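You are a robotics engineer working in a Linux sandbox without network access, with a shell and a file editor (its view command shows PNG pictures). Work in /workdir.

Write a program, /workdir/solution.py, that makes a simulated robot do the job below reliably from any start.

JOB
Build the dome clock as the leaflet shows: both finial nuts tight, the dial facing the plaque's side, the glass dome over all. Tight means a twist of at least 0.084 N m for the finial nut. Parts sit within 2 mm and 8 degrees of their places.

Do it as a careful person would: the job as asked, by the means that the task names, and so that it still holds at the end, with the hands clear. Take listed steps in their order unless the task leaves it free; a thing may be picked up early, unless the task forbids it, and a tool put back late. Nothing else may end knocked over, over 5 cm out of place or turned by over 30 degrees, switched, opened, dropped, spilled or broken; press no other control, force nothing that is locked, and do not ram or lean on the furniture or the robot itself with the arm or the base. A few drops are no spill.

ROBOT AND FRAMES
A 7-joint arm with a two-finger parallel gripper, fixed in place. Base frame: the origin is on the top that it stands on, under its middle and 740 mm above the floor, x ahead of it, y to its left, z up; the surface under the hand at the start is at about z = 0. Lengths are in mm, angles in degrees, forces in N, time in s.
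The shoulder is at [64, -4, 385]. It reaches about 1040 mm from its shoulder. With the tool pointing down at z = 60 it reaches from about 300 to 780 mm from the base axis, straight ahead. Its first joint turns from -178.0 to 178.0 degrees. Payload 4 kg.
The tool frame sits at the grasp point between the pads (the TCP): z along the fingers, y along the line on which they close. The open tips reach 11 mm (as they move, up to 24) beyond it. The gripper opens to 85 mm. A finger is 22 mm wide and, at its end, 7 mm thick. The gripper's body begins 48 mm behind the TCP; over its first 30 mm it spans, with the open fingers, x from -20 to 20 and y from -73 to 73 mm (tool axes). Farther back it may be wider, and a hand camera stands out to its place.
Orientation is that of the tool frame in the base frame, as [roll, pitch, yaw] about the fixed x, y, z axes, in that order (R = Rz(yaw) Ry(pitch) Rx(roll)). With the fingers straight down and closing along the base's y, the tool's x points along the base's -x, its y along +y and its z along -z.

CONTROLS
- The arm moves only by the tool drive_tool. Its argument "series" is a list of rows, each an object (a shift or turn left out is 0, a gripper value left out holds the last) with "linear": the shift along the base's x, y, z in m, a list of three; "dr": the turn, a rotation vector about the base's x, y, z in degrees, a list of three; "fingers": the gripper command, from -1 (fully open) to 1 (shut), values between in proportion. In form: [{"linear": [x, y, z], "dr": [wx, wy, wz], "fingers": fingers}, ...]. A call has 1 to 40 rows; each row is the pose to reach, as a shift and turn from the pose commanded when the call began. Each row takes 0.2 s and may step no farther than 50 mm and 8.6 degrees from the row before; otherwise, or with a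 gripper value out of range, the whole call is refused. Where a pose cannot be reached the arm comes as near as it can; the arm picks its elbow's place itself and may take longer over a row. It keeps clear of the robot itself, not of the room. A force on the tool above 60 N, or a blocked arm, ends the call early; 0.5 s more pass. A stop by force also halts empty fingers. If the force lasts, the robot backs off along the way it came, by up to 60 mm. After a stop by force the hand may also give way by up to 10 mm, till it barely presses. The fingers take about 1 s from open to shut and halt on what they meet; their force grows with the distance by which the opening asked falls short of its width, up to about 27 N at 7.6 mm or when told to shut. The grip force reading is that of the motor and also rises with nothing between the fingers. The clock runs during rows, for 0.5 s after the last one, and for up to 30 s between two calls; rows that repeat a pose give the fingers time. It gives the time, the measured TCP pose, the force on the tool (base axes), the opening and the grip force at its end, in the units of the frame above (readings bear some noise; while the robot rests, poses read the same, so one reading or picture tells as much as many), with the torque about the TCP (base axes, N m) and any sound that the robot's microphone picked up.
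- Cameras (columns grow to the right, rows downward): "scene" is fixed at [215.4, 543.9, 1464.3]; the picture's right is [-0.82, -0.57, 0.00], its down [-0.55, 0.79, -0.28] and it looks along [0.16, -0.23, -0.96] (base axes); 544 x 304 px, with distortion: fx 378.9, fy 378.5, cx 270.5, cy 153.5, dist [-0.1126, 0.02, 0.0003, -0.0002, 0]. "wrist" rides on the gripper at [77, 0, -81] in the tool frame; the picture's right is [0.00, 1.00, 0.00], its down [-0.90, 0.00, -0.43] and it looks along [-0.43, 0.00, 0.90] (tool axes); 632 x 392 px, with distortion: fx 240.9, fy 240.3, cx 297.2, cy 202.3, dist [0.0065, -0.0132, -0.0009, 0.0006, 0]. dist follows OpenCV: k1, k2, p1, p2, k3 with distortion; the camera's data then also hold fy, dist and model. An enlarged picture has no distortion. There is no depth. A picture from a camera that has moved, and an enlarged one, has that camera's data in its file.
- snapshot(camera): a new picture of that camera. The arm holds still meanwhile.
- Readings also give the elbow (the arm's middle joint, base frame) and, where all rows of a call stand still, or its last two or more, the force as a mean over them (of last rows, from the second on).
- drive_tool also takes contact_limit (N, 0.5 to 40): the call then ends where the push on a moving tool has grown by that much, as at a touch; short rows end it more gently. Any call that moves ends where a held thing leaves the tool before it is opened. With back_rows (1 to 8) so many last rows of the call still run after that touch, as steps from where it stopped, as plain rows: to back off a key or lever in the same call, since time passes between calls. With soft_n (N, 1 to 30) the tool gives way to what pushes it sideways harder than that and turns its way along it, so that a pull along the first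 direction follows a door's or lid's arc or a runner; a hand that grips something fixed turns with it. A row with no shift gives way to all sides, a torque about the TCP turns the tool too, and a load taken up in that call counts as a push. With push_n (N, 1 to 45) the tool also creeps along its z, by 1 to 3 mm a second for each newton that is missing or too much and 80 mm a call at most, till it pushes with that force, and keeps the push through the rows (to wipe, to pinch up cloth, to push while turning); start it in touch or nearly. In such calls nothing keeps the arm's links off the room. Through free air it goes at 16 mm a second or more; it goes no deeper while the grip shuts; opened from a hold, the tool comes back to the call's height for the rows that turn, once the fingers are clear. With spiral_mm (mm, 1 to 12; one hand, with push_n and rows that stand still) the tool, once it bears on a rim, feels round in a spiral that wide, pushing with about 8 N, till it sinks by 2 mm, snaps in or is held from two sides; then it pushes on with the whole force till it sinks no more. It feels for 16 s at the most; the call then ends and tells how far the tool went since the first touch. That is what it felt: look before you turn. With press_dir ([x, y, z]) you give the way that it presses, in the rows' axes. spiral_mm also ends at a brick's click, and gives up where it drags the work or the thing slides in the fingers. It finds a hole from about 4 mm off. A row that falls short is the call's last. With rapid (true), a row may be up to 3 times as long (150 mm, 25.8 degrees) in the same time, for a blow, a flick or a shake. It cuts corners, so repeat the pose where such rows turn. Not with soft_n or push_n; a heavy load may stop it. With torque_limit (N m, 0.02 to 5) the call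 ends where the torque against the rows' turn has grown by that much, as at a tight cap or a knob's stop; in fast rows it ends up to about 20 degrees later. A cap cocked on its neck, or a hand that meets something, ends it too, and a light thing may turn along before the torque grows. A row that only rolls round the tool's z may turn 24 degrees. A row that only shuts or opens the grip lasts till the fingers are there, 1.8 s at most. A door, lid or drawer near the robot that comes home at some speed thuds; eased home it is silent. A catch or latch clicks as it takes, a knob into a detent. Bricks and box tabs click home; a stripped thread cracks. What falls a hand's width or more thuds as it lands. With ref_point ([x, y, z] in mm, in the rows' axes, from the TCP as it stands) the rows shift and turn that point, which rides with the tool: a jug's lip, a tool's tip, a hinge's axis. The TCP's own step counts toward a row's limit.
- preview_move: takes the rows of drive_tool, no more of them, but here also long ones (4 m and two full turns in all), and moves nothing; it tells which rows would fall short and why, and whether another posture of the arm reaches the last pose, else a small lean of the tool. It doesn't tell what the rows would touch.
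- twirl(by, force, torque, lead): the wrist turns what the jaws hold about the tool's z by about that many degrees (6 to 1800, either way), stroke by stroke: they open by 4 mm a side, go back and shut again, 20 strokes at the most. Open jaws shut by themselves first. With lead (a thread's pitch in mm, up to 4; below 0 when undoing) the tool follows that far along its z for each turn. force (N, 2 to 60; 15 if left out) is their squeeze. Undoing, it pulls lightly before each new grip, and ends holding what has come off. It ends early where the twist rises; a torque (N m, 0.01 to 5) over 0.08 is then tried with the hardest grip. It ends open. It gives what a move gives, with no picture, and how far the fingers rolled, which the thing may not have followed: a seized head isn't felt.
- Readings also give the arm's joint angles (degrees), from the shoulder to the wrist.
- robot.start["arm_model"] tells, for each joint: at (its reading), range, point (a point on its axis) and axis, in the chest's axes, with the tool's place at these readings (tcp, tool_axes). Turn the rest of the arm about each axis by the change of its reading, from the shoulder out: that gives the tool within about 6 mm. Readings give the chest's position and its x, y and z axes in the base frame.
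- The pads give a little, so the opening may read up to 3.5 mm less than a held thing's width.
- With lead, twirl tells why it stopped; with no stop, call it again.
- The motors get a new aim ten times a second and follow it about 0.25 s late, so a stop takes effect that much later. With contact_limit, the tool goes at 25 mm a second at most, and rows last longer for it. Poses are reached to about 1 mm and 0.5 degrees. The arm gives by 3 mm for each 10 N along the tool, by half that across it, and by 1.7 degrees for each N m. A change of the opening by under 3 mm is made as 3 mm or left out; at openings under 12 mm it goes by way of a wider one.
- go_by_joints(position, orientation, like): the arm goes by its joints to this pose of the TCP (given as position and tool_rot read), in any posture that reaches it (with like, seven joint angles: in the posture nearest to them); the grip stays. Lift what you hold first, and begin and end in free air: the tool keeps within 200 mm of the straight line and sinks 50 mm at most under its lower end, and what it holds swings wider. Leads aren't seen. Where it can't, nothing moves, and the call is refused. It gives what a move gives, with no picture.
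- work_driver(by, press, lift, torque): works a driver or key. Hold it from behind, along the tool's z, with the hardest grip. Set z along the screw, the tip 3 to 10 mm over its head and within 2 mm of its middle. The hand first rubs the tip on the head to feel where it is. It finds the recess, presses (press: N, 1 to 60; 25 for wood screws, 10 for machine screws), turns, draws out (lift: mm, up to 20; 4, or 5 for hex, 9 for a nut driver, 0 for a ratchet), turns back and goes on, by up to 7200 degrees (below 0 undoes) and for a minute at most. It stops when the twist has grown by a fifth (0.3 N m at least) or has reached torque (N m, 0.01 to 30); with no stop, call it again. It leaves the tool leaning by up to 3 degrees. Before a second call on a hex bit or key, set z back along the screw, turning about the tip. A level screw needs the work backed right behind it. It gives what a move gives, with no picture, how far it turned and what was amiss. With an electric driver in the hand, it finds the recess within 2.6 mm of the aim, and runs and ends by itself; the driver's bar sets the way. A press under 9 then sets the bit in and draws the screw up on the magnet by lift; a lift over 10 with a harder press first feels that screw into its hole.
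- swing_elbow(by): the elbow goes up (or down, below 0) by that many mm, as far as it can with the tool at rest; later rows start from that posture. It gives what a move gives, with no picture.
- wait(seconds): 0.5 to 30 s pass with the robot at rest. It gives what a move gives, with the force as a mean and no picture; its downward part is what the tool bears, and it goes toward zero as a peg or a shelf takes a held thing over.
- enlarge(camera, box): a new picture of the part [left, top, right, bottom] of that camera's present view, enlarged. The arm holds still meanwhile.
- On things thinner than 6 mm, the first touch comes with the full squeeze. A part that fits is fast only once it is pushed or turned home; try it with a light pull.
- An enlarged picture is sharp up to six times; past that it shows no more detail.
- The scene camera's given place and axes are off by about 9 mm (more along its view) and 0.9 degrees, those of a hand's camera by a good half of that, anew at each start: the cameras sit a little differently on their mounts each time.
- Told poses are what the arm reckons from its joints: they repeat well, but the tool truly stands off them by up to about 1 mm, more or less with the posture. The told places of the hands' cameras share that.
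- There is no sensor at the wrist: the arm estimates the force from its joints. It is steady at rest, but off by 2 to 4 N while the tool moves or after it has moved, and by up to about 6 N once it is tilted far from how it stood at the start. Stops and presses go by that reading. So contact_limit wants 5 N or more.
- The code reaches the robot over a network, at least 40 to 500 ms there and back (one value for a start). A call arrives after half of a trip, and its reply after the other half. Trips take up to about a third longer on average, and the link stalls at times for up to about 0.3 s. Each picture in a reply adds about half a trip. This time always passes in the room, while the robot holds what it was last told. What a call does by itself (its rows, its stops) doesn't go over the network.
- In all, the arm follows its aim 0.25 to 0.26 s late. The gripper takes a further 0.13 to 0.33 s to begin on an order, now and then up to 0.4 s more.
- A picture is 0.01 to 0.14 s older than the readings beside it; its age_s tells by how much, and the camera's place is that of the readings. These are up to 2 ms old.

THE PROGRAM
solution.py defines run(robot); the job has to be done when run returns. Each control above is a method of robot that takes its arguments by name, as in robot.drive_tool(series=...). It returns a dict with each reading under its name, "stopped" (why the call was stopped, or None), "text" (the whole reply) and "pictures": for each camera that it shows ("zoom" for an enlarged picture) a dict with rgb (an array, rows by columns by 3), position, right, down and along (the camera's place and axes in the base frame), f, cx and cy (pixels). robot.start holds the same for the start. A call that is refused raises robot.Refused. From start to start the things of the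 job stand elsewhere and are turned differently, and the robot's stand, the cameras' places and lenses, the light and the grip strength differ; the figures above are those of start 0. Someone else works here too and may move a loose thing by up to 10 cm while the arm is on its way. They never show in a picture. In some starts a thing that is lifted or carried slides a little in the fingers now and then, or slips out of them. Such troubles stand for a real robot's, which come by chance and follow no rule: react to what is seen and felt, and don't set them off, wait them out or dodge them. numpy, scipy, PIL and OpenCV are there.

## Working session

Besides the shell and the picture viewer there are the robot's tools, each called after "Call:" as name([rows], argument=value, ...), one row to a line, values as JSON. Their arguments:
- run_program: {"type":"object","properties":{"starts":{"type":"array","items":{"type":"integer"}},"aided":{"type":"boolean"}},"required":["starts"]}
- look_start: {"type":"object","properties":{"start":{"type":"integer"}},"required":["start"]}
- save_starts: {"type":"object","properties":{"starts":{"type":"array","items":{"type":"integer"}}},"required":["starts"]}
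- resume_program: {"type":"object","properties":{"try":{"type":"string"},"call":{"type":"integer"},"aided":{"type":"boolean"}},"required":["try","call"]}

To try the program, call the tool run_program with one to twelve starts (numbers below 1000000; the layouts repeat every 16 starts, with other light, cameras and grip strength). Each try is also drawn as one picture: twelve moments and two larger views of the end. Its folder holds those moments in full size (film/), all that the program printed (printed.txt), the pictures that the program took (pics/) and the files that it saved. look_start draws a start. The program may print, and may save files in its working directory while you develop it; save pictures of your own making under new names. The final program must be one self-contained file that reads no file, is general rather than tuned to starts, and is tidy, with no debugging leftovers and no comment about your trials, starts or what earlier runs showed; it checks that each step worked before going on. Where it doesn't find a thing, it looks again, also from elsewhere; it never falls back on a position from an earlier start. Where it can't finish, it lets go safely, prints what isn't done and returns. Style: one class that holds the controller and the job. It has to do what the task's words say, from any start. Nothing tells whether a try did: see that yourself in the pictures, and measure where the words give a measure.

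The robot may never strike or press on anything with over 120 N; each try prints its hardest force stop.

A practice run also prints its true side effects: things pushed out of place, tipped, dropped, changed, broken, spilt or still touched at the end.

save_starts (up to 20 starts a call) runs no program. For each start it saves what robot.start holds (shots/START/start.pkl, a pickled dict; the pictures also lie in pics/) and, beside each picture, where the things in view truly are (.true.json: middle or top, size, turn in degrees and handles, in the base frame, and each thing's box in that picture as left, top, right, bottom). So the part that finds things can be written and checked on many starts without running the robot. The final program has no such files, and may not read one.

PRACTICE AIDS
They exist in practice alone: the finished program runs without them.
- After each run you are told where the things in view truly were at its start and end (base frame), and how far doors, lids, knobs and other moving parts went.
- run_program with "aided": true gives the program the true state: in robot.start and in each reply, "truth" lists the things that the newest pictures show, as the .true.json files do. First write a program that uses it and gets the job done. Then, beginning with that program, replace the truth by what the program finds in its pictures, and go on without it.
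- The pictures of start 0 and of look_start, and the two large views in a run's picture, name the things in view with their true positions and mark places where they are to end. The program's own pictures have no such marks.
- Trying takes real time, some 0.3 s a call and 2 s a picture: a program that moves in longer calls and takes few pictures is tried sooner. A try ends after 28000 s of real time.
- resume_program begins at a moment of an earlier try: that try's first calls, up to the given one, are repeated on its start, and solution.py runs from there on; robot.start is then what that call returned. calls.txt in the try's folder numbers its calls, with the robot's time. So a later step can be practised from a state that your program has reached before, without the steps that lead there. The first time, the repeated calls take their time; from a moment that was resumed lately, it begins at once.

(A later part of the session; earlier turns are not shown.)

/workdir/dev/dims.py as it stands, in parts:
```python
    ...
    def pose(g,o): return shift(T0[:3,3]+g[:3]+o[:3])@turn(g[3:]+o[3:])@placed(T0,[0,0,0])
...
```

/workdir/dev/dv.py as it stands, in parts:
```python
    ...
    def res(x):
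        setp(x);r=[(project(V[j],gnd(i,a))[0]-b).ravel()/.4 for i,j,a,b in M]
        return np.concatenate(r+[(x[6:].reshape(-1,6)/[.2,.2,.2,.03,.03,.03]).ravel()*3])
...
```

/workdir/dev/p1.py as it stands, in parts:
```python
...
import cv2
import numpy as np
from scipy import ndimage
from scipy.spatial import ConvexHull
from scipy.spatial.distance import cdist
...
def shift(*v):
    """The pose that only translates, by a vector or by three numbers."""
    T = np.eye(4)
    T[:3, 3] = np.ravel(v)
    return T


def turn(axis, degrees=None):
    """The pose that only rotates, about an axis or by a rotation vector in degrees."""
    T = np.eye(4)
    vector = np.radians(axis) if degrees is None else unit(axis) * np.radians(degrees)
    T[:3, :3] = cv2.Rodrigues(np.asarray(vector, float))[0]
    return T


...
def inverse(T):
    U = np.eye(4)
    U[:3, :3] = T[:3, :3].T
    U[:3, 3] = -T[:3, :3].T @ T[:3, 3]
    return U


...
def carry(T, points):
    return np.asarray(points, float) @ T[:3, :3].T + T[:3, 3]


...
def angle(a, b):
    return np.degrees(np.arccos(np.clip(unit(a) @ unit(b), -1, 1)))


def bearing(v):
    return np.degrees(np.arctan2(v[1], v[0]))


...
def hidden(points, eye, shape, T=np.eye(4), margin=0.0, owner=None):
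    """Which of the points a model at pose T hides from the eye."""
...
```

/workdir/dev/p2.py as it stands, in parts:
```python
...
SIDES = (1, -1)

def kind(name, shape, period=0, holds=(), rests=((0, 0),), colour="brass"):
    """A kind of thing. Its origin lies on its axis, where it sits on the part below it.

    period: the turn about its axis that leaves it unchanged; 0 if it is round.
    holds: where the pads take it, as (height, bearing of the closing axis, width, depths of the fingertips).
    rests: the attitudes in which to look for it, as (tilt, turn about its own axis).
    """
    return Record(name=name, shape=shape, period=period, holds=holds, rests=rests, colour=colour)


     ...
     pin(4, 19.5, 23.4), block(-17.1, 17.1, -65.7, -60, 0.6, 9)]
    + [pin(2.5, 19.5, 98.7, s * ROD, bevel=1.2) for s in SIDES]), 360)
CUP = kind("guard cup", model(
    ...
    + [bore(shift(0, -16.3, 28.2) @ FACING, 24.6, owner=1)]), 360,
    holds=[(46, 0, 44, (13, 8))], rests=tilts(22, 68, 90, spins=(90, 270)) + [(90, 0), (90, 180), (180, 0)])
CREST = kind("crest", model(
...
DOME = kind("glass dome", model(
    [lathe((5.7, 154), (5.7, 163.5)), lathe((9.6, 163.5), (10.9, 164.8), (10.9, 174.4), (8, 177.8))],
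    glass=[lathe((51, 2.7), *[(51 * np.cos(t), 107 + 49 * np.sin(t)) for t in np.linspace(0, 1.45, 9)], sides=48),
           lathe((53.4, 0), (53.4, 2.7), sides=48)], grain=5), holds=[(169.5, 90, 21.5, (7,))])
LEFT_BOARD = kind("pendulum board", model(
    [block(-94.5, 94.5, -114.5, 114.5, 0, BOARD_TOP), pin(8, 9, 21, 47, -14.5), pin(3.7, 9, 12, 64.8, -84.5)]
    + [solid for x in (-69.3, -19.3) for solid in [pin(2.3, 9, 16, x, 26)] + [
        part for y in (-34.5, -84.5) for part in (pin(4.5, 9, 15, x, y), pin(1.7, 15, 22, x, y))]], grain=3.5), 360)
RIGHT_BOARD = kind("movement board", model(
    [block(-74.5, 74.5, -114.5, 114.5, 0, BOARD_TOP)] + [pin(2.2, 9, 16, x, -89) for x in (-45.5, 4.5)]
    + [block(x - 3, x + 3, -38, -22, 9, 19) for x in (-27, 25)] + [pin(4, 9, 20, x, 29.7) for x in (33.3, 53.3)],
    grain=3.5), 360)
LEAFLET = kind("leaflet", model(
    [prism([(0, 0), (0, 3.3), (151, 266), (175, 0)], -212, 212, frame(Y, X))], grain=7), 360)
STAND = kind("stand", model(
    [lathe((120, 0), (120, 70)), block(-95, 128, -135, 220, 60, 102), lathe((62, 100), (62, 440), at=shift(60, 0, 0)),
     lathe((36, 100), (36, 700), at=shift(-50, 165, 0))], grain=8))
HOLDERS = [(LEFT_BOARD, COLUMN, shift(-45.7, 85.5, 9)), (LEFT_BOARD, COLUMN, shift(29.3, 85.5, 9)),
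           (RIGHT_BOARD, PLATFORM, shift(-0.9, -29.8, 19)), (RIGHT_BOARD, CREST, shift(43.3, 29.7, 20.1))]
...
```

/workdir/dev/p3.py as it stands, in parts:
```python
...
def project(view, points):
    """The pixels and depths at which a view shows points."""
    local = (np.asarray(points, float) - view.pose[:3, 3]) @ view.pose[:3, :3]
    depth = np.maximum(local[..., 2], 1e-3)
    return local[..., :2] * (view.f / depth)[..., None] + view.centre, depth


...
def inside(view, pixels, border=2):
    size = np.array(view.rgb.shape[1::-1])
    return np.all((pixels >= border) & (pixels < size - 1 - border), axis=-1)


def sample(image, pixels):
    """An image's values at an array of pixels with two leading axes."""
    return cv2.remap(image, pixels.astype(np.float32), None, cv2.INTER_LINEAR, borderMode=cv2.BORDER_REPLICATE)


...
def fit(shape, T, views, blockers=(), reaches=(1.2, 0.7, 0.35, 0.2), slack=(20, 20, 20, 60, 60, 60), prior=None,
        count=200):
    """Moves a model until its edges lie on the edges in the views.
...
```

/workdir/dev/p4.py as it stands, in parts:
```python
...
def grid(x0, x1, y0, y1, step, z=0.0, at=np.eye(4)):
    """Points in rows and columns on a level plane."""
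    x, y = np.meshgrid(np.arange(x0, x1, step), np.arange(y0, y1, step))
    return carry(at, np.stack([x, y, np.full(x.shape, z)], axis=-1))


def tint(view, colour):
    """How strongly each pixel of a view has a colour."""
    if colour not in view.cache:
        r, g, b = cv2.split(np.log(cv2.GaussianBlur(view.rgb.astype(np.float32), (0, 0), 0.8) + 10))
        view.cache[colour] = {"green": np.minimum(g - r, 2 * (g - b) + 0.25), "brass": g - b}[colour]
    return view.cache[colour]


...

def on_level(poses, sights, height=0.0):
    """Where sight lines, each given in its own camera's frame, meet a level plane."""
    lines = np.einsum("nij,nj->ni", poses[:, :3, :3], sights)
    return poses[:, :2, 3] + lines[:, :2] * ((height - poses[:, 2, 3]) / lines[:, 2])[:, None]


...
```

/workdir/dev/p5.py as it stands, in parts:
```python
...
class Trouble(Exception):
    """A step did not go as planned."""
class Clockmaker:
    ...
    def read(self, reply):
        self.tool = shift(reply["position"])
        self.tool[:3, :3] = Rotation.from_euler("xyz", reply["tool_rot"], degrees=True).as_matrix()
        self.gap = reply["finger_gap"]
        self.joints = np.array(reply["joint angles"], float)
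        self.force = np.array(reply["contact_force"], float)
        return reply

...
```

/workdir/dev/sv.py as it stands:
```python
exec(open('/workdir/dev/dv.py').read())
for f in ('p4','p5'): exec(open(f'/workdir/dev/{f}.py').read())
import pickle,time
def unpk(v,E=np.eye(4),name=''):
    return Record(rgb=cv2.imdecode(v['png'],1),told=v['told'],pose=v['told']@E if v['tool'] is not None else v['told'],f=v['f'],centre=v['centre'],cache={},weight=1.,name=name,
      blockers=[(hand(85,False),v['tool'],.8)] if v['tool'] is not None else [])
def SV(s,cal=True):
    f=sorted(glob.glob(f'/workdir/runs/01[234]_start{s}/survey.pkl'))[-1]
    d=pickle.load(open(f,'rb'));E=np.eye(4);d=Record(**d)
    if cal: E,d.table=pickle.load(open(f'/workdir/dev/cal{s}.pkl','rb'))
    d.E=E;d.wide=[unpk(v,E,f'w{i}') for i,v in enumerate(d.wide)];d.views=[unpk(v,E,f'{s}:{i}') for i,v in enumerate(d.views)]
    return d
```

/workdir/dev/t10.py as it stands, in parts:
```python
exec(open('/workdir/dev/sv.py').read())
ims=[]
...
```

View /workdir/pics/t.png

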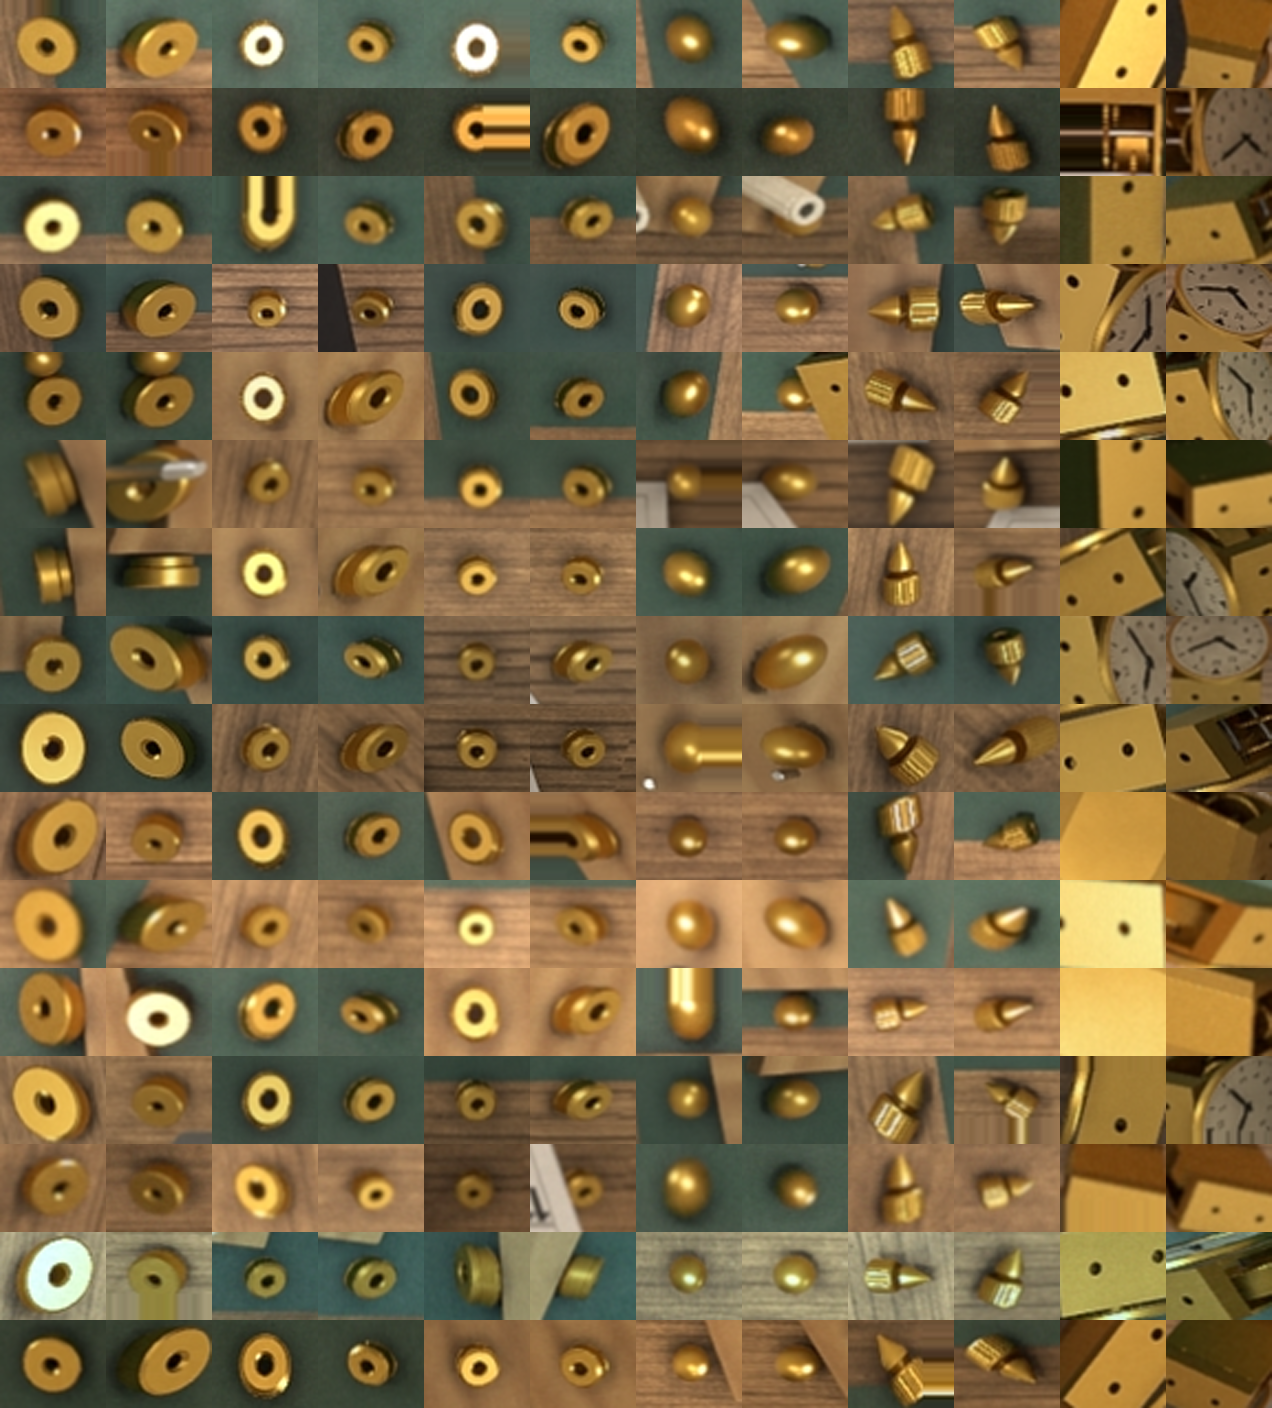

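```bash
cd /workdir && python3 - <<'EOF'
s=open('dev/p4.py').read()
a=s.index("def tint(");b=s.index("def on_level(")
new='''def shades(view):
    """The logarithms of a view's red, green and blue."""
    if "shades" not in view.cache:
        view.cache["shades"] = np.log(cv2.GaussianBlur(view.rgb.astype(np.float32), (0, 0), 0.7) + 10)
    return view.cache["shades"]


def evidence(view, colour, wood):
    """1 where a view has a colour and -1 where it has not, judged against the shades of the boards' wood."""
    if colour not in view.cache:
        r, g, b = cv2.split(shades(view) - wood)
        glare = np.clip(shades(view)[..., 1] - 5.42, 0, 1) * 6
        cue = {"brass": g - b - 0.19 + glare, "ivory": np.minimum(b - 0.1, b - r - 0.2), "wood": 0.25 + r - g}[colour]
        view.cache[colour] = np.clip(cue / 0.1, -1, 1)
    return view.cache[colour]


def open_sight(view, others=()):
    """The pixels of a view that neither the fingers nor some other things cover."""
    mask = np.ones(view.rgb.shape[:2], np.uint8)
    for shape, T, margin in view.blockers + list(others):
        middle, depth = project(view, carry(T, shape.middle))
        for hull in shape.hulls:
            if hull.opaque and (depth < 2 * shape.radius or inside(view, middle, -2 * shape.radius * view.f / depth)):
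                pixels, depths = project(view, carry(T, hull.corners))
                if depths.max() > 5:
                    polygon = cv2.convexHull(np.clip(pixels, -20000, 20000).round().astype(np.int32))
                    cv2.fillConvexPoly(mask, polygon, 0)
                    cv2.polylines(mask, [polygon], True, 0, int(2 * margin * view.f / max(depths.mean(), 60)) + 2)
    return mask


def flatten(view, image, points, mask):
    """The values of an image of a view at a grid of points, and where a mask lets the view show these points."""
    pixels, depth = project(view, points)
    shown = inside(view, pixels) & (depth > 30)
    pixels = np.clip(pixels, -10, 10000)
    return sample(image, pixels), shown & (sample(mask, pixels) > 0)


def consensus(views, colour, wood, points, others=()):
    """How well the views agree that each point of a grid has a colour, from -1 to 1."""
    total, weights = np.zeros((2, *points.shape[:2]), np.float32)
    for view in views:
        value, shown = flatten(view, evidence(view, colour, wood), points, open_sight(view, others))
        total += value * shown
        weights += shown
    return total / (weights + 0.7)


def find_mat(views):
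    """The pose of the green work mat, with x along it, and the shades of the wooden boards on it."""
    points = grid(-300, 1100, -700, 1000, 5.0)
    layers = [flatten(view, cv2.GaussianBlur(shades(view), (0, 0), 1.2), points, open_sight(view)) for view in views]
    green = np.max([np.where(shown, np.minimum(s[..., 1] - s[..., 0], 2 * (s[..., 1] - s[..., 2]) + 0.25), -1)
                    for s, shown in layers], axis=0)
    mask = (green > np.sort(green, axis=None)[-1000] - 0.12).astype(np.uint8)
    mask = cv2.morphologyEx(mask, cv2.MORPH_OPEN, np.ones((4, 4), np.uint8))
    if not mask.any():
        raise Trouble("the work mat is not in sight")
    centre, size, direction = cv2.minAreaRect(points[mask > 0][:, :2].astype(np.float32))
    mat = shift(*centre, 0) @ turn(Z, direction + 90 * (size[0] < size[1]))
    boards = (mask == 0) & np.all(np.abs(carry(inverse(mat), points)) < [300, 110, 1], axis=-1)
    return mat, np.median(np.concatenate([s[shown & boards] for s, shown in layers[1:]]), axis=0)


'''
s=s[:a]+new+s[b:]
s+='''

def best_views(views, place, others=(), most=7):
    """The sharpest views that show a place, each from another side."""
    chosen = []
    for view in sorted(views, key=lambda view: project(view, place)[1] / view.f):
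        eye = view.pose[:3, 3]
        if (inside(view, project(view, place)[0], 8) and all(angle(eye - place, v.pose[:3, 3] - place) > 6 for v in chosen)
                and not any(hidden(place[None], eye, shape, T)[0] for shape, T, _ in view.blockers + list(others))):
            chosen.append(view)
    return chosen[:most]


def patches(scores, points, distance, band, headings):
    """The likeliest poses, best first, of a patch in a map. distance tells how far outside of it a point lies."""
    step = np.linalg.norm(points[0, 1] - points[0, 0])
    along = bearing(points[0, 1] - points[0, 0])
    reach = 230 // step * step
    found = []
    for yaw in headings:
        outside = distance(*grid(-reach, reach + 1, -reach, reach + 1, step, at=turn(Z, -yaw)).transpose(2, 0, 1)[:2])
        stencil = np.select([outside < -band, outside < 0, outside < band], [0.1, 1, -1]).astype(np.float32)
        match = cv2.filter2D(scores, -1, stencil, borderType=cv2.BORDER_CONSTANT)
        for row, column in np.argwhere((match == ndimage.maximum_filter(match, 25)) & (match > 0.6 * match.max())):
            found.append((match[row, column], shift(points[row, column] * [1, 1, 0]) @ turn(Z, along + yaw)))
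    poses = []
    for _, T in sorted(found, key=lambda entry: -entry[0]):
        if all(np.linalg.norm(T[:3, 3] - U[:3, 3]) > 25 for U in poses):
            poses.append(T)
    return poses[:3]


def attitudes(kind):
    """The ways in which a kind of thing may stand or lie, with its middle over the origin and its lowest point level with it."""
    step = 24 if kind.shape.radius < 20 else 12
    for tilt, spin in kind.rests:
        for yaw in np.arange(0, 360 if tilt % 180 else max(kind.period, 1), step):
            T = turn(Z, yaw) @ turn(Y, tilt) @ turn(Z, spin)
            yield shift(-carry(T, kind.shape.middle) * [1, 1, 0] - Z * carry(T, kind.shape.corners)[:, 2].min()) @ T


def silhouettes(kind, spot, views, masks, wood):
    """Poses of a kind of thing near a spot on its support, each with the area of its colour that it explains."""
    step, height = kind.shape.radius / 14, spot[2] + 7
    points = grid(-32 * step, 31.5 * step, -32 * step, 31.5 * step, step, 7, shift(spot))
    maps = scipy.fft.rfft2([np.multiply(*flatten(view, evidence(view, kind.colour, wood), points, mask))
                            for view, mask in zip(views, masks)])
    moves = np.stack(np.meshgrid(*[np.fft.fftfreq(64, 1 / 64) * step] * 2), axis=-1)
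    too_far = np.linalg.norm(moves, axis=-1) > 6 + 0.55 * kind.shape.radius
    found = []
    for T in attitudes(kind):
        T = shift(spot) @ T
        stencils = np.zeros((len(views), 64, 64), np.float32)
        hulls = [(carry(T, hull.corners), kind.paint.get(i, 1)) for i, hull in enumerate(kind.shape.hulls) if hull.opaque]
        for stencil, view in zip(stencils, views):
            eye = view.pose[:3, 3]
            for corners, paint in sorted(hulls, key=lambda hull: -np.linalg.norm(hull[0].mean(axis=0) - eye)):
                flat = eye + (corners - eye) * ((height - eye[2]) / (corners[:, 2:] - eye[2]))
                polygon = cv2.convexHull(((flat - points[0, 0])[:, :2] * 8 / step).astype(np.int32))
                cv2.fillConvexPoly(stencil, polygon, paint, shift=3)
        match = scipy.fft.irfft2(np.sum(maps * scipy.fft.rfft2(stencils).conj(), axis=0))
        best = np.unravel_index(np.where(too_far, -np.inf, match).argmax(), match.shape)
        found.append((match[best] * step ** 2 / len(views), shift(*moves[best], 0) @ T))
    return found


def recognise(kinds, spots, views, others, wood):
    """Which of some kinds of thing is near one of the spots, as (kind, pose, share of its edges seen), or None."""
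    masks = [open_sight(view, others) for view in views]
    guesses = []
    for kind in kinds:
        found = [entry for spot in spots for entry in silhouettes(kind, spot, views, masks, wood)]
        guesses += [(area, kind, T) for area, T in sorted(found, key=lambda entry: -entry[0])[:kind.tries]]
    most = max(area for area, _, _ in guesses)
    results = []
    for area, kind, T in guesses:
        if area > max(0.6 * most, 30):
            T, share, length = fit(kind.shape, T, views, others, (2.5, 1.5, 0.9, 0.5), (6, 6, 3, 20, 20, 20), count=120)
            results.append((share * np.sqrt(area), kind, T, share))
            if DEBUG: print('     ',kind.name,round(area),round(share,2),round(length),round(angle(T[:3,2],Z)))
    return max(results, key=lambda result: result[0])[1:] if results else None
'''
open('dev/p4.py','w').write(s)
s=open('dev/p1.py').read()
s=s.replace("import numpy as np\n","import numpy as np\nimport scipy.fft\n")
open('dev/p1.py','w').write(s)
s=open('dev/p2.py').read()
s=s.replace('rests=((0, 0),), colour="brass"):','rests=((0, 0),), colour="brass", paint=None):')
s=s.replace("rests=rests, colour=colour)","rests=rests, colour=colour,\n                  paint=paint or {}, tries=min(5, 1 + len(rests)))")
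s=s.replace("bevel=1.2) for s in SIDES]), 360)","bevel=1.2) for s in SIDES]), 360, paint={0: -0.5, 4: 0, 5: 0})")
s=s.replace("[(90, 0), (90, 180), (180, 0)])","[(90, 0), (90, 180), (180, 0)], paint={1: -0.3})")
open('dev/p2.py','w').write(s)
EOF
cat > dev/t11.py <<'EOF'
exec(open('/workdir/dev/sv.py').read())
DEBUG=0
FLAT=(30,30,.05,.02,.02,15)
for s in map(int,sys.argv[1:]):
    d=SV(s);t0=time.time()
    mat,wood=find_mat(d.wide);views=d.views+d.wide[2:]
    others=[(STAND.shape,np.eye(4),5)]
    pts=grid(-520,520,-420,420,3.,9,mat)
    sc=consensus(views,'wood',wood,pts,others)
    out=[]
    for board in (LEFT_BOARD,RIGHT_BOARD):
        a,b=board.shape.hulls[0].high[:2];res=[]
        for T in patches(sc,pts,lambda x,y:np.maximum(abs(x)-a,abs(y)-b),10,range(-90,90,4))[:2]:
            for U in (T,T@turn(Z,180)):
                vs=best_views(views,U[:3,3]+Z*9,others)
                U,sh,ln=fit(board.shape,U,vs,others,(6,3,1.5,.8),FLAT,count=300)
                ps=[fit(p.shape,U@at,best_views(views,carry(U@at,p.shape.middle),others),others,(1.5,.8),(1,1,.3,1,1,2))[1] for bd,p,at in HOLDERS if bd is board]
                res.append((sh+np.mean(ps),U,sh,ps))
        res.sort(key=lambda r:-r[0]);_,U,sh,ps=res[0]
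        out.append(f'{U[:2,3]} {bearing(U[:3,0]):.0f} {sh:.2f} {np.array(ps)} next {res[0][0]-res[1][0]:.2f}')
    sc=consensus(views,'ivory',wood,pts*[1,1,0],others);res=[]
    away=np.sign(mat[:3,1]@mat[:3,3])
    for T in patches(sc,pts,lambda x,y:np.maximum(abs(x)-212,np.where(y<20,-y,99)),20,np.arange(-40,41,2)+90-90*away):
        vs=best_views(views,carry(T,[0,40,70]),others)
        res.append(fit(LEAFLET.shape,T,vs,others,(8,4,2,1),FLAT,count=300))
    res.sort(key=lambda r:-r[1]);T=res[0][0]
    out.append(f'leaf {carry(inverse(mat),T[:3,3])[:2]} {bearing(T[:3,0])-bearing(mat[:3,0]):.0f} {np.array([r[1] for r in res])}')
    others.append((LEAFLET.shape,T,5))
    p2=grid(-560,560,-400,400,2.5,171,mat)
    sc=consensus(views,'brass',wood,p2,others);res=[]
    for T in patches(sc,p2,lambda x,y:np.hypot(x,y)-10.5,10,[0]):
        res.append(fit(DOME.shape,T,best_views(views,T[:3,3]+Z*171,others),others,(5,3,1.5,.8),FLAT,count=300))
    res.sort(key=lambda r:-r[1]);T=res[0][0]
    out.append(f"dome {T[:2,3]-[t for t in d.truth if t['name']=='glass dome'][0]['centre'][:2]} {np.array([r[1] for r in res])}")
    print(s,wood,' | '.join(out),round(time.time()-t0))
EOF
(python3 dev/t11.py 16 17 18 19 20 21 22 23 > /tmp/a.txt 2>&1 &  python3 dev/t11.py 24 25 26 27 28 29 30 31 > /tmp/b.txt 2>&1; wait; cat /tmp/a.txt /tmp/b.txt)
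```

```text
16 [5.31 5.07 4.69] [576.15 299.03] -135 0.57 [0.51 0.51] next 0.65 | [316.58  28.34] -135 0.50 [0.61 0.59] next 0.58 | leaf [  17.41 -182.56] -180 [0.59 0.47 0.28] | dome [-0.8  -1.75] [0.43 0.1  0.07] 4
17 [5.02 4.66 4.23] [578.82 368.58] -136 0.55 [0.55 0.54] next 0.69 | [564.47 354.49] 44 0.37 [0.02 0.08] next 0.02 | leaf [ 111.15 -154.33] -184 [0.49 0.26 0.23] | dome [-1.43 -2.68] [0.42 0.08 0.07] 3
18 [5.09 4.86 4.48] [332.03 612.73] -98 0.52 [0.57 0.58] next 0.66 | [313.29 187.38] -89 0.47 [0.6 0.5] next 0.51 | leaf [  24.55 -174.15] -181 [0.68 0.54 0.47] | dome [-0.09  0.42] [0.45 0.07 0.04] 3
19 [5.16 4.92 4.6 ] [666.17 325.18] -133 0.58 [0.58 0.62] next 0.71 | [375.17  17.24] -140 0.58 [0.74 0.57] next 0.62 | leaf [  21.53 -176.74] -180 [0.61 0.39 0.32] | dome [-0.94 -0.81] [0.5  0.06 0.06] 3
20 [5.19 4.93 4.54] [652.46 219.08] -136 0.59 [0.56 0.52] next 0.68 | [397.36 -45.3 ] -136 0.57 [0.69 0.57] next 0.60 | leaf [  15.97 -187.09] -181 [0.62 0.46 0.34] | dome [ 0.06 -1.4 ] [0.51 0.11 0.06] 3
21 [5.15 4.89 4.49] [644.5  258.68] -118 0.49 [0.5  0.53] next 0.60 | [370.35 -30.65] -133 0.49 [0.58 0.48] next 0.51 | leaf [  18.86 -171.36] -180 [0.63 0.49 0.46] | dome [-2.32  0.5 ] [0.36 0.05 0.05] 3
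22 [5.18 4.94 4.53] [682.41 266.23] -135 0.52 [0.54 0.56] next 0.63 | [347.8   31.82] -130 0.52 [0.65 0.57] next 0.59 | leaf [  31.4  -190.09] -180 [0.62 0.5  0.45] | dome [-0.12 -0.86] [0.47 0.06 0.06] 3
23 [5.1  4.9  4.56] [576.02 299.53] -135 0.59 [0.56 0.55] next 0.70 | [325.22  26.48] -136 0.52 [0.67 0.63] next 0.61 | leaf [  32.49 -187.57] -182 [0.65 0.5  0.24] | dome [-0.69 -0.23] [0.48 0.08 0.07] 3
24 [4.97 4.73 4.37] [575.99 159.46] -135 0.58 [0.61 0.62] next 0.74 | [ 307.67 -109.02] -135 0.51 [0.68 0.62] next 0.62 | leaf [  31.73 -184.2 ] -180 [0.6  0.22 0.21] | dome [-0.45  0.65] [0.52 0.08 0.05] 4
25 [5.11 4.83 4.44] [635.3  374.83] -128 0.53 [0.49 0.52] next 0.61 | [353.55  76.36] -137 0.52 [0.62 0.55] next 0.56 | leaf [   9.11 -175.64] -180 [0.55 0.27 0.22] | dome [-0.04 -0.2 ] [0.49 0.05 0.05] 3
26 [5.43 5.17 4.78] [279.56 326.25] -8 0.47 [0.43 0.43] next 0.52 | [662.9  262.29] -0 0.46 [0.6 0.5] next 0.53 | leaf [  31.39 -177.91] -180 [0.56 0.29 0.18] | dome [ 0.3 -0.2] [0.43 0.06 0.03] 4
27 [5.25 4.98 4.59] [610.71 336.52] -135 0.51 [0.46 0.51] next 0.62 | [342.75  67.86] -135 0.49 [0.6  0.54] next 0.55 | leaf [  35.59 -179.4 ] -178 [0.55 0.46 0.44] | dome [-0.16 -0.06] [0.37 0.07 0.06] 3
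28 [5.08 4.85 4.46] [286.28 605.51] -85 0.57 [0.55 0.6 ] next 0.70 | [295.02 239.15] -90 0.54 [0.66 0.55] next 0.58 | leaf [  15.22 -178.07] -180 [0.62 0.47 0.23] | dome [-0.1  -1.13] [0.4  0.08 0.05] 3
29 [5.16 4.9  4.48] [281.53 194.87] -0 0.50 [0.52 0.55] next 0.63 | [668.02 199.87] 1 0.45 [0.52 0.48] next 0.46 | leaf [  12.82 -162.31] -180 [0.52 0.44 0.34] | dome [ 1.89 -0.7 ] [0.41 0.06 0.05] 3
30 [5.11 5.06 4.76] [685.08 284.28] -142 0.59 [0.55 0.58] next 0.62 | [413.77  -3.64] -135 0.55 [0.69 0.54] next 0.57 | leaf [  21.79 -182.74] -180 [0.59 0.5  0.28] | dome [-0.35  0.23] [0.5  0.05 0.05] 3
31 [5.06 4.77 4.29] [581.65 241.48] -119 0.61 [0.62 0.63] next 0.74 | [343.08 -73.78] -135 0.52 [0.67 0.53] next 0.57 | leaf [  -1.91 -187.53] -179 [0.55 0.44 0.22] | dome [0.33 0.08] [0.51 0.09 0.05] 3
```

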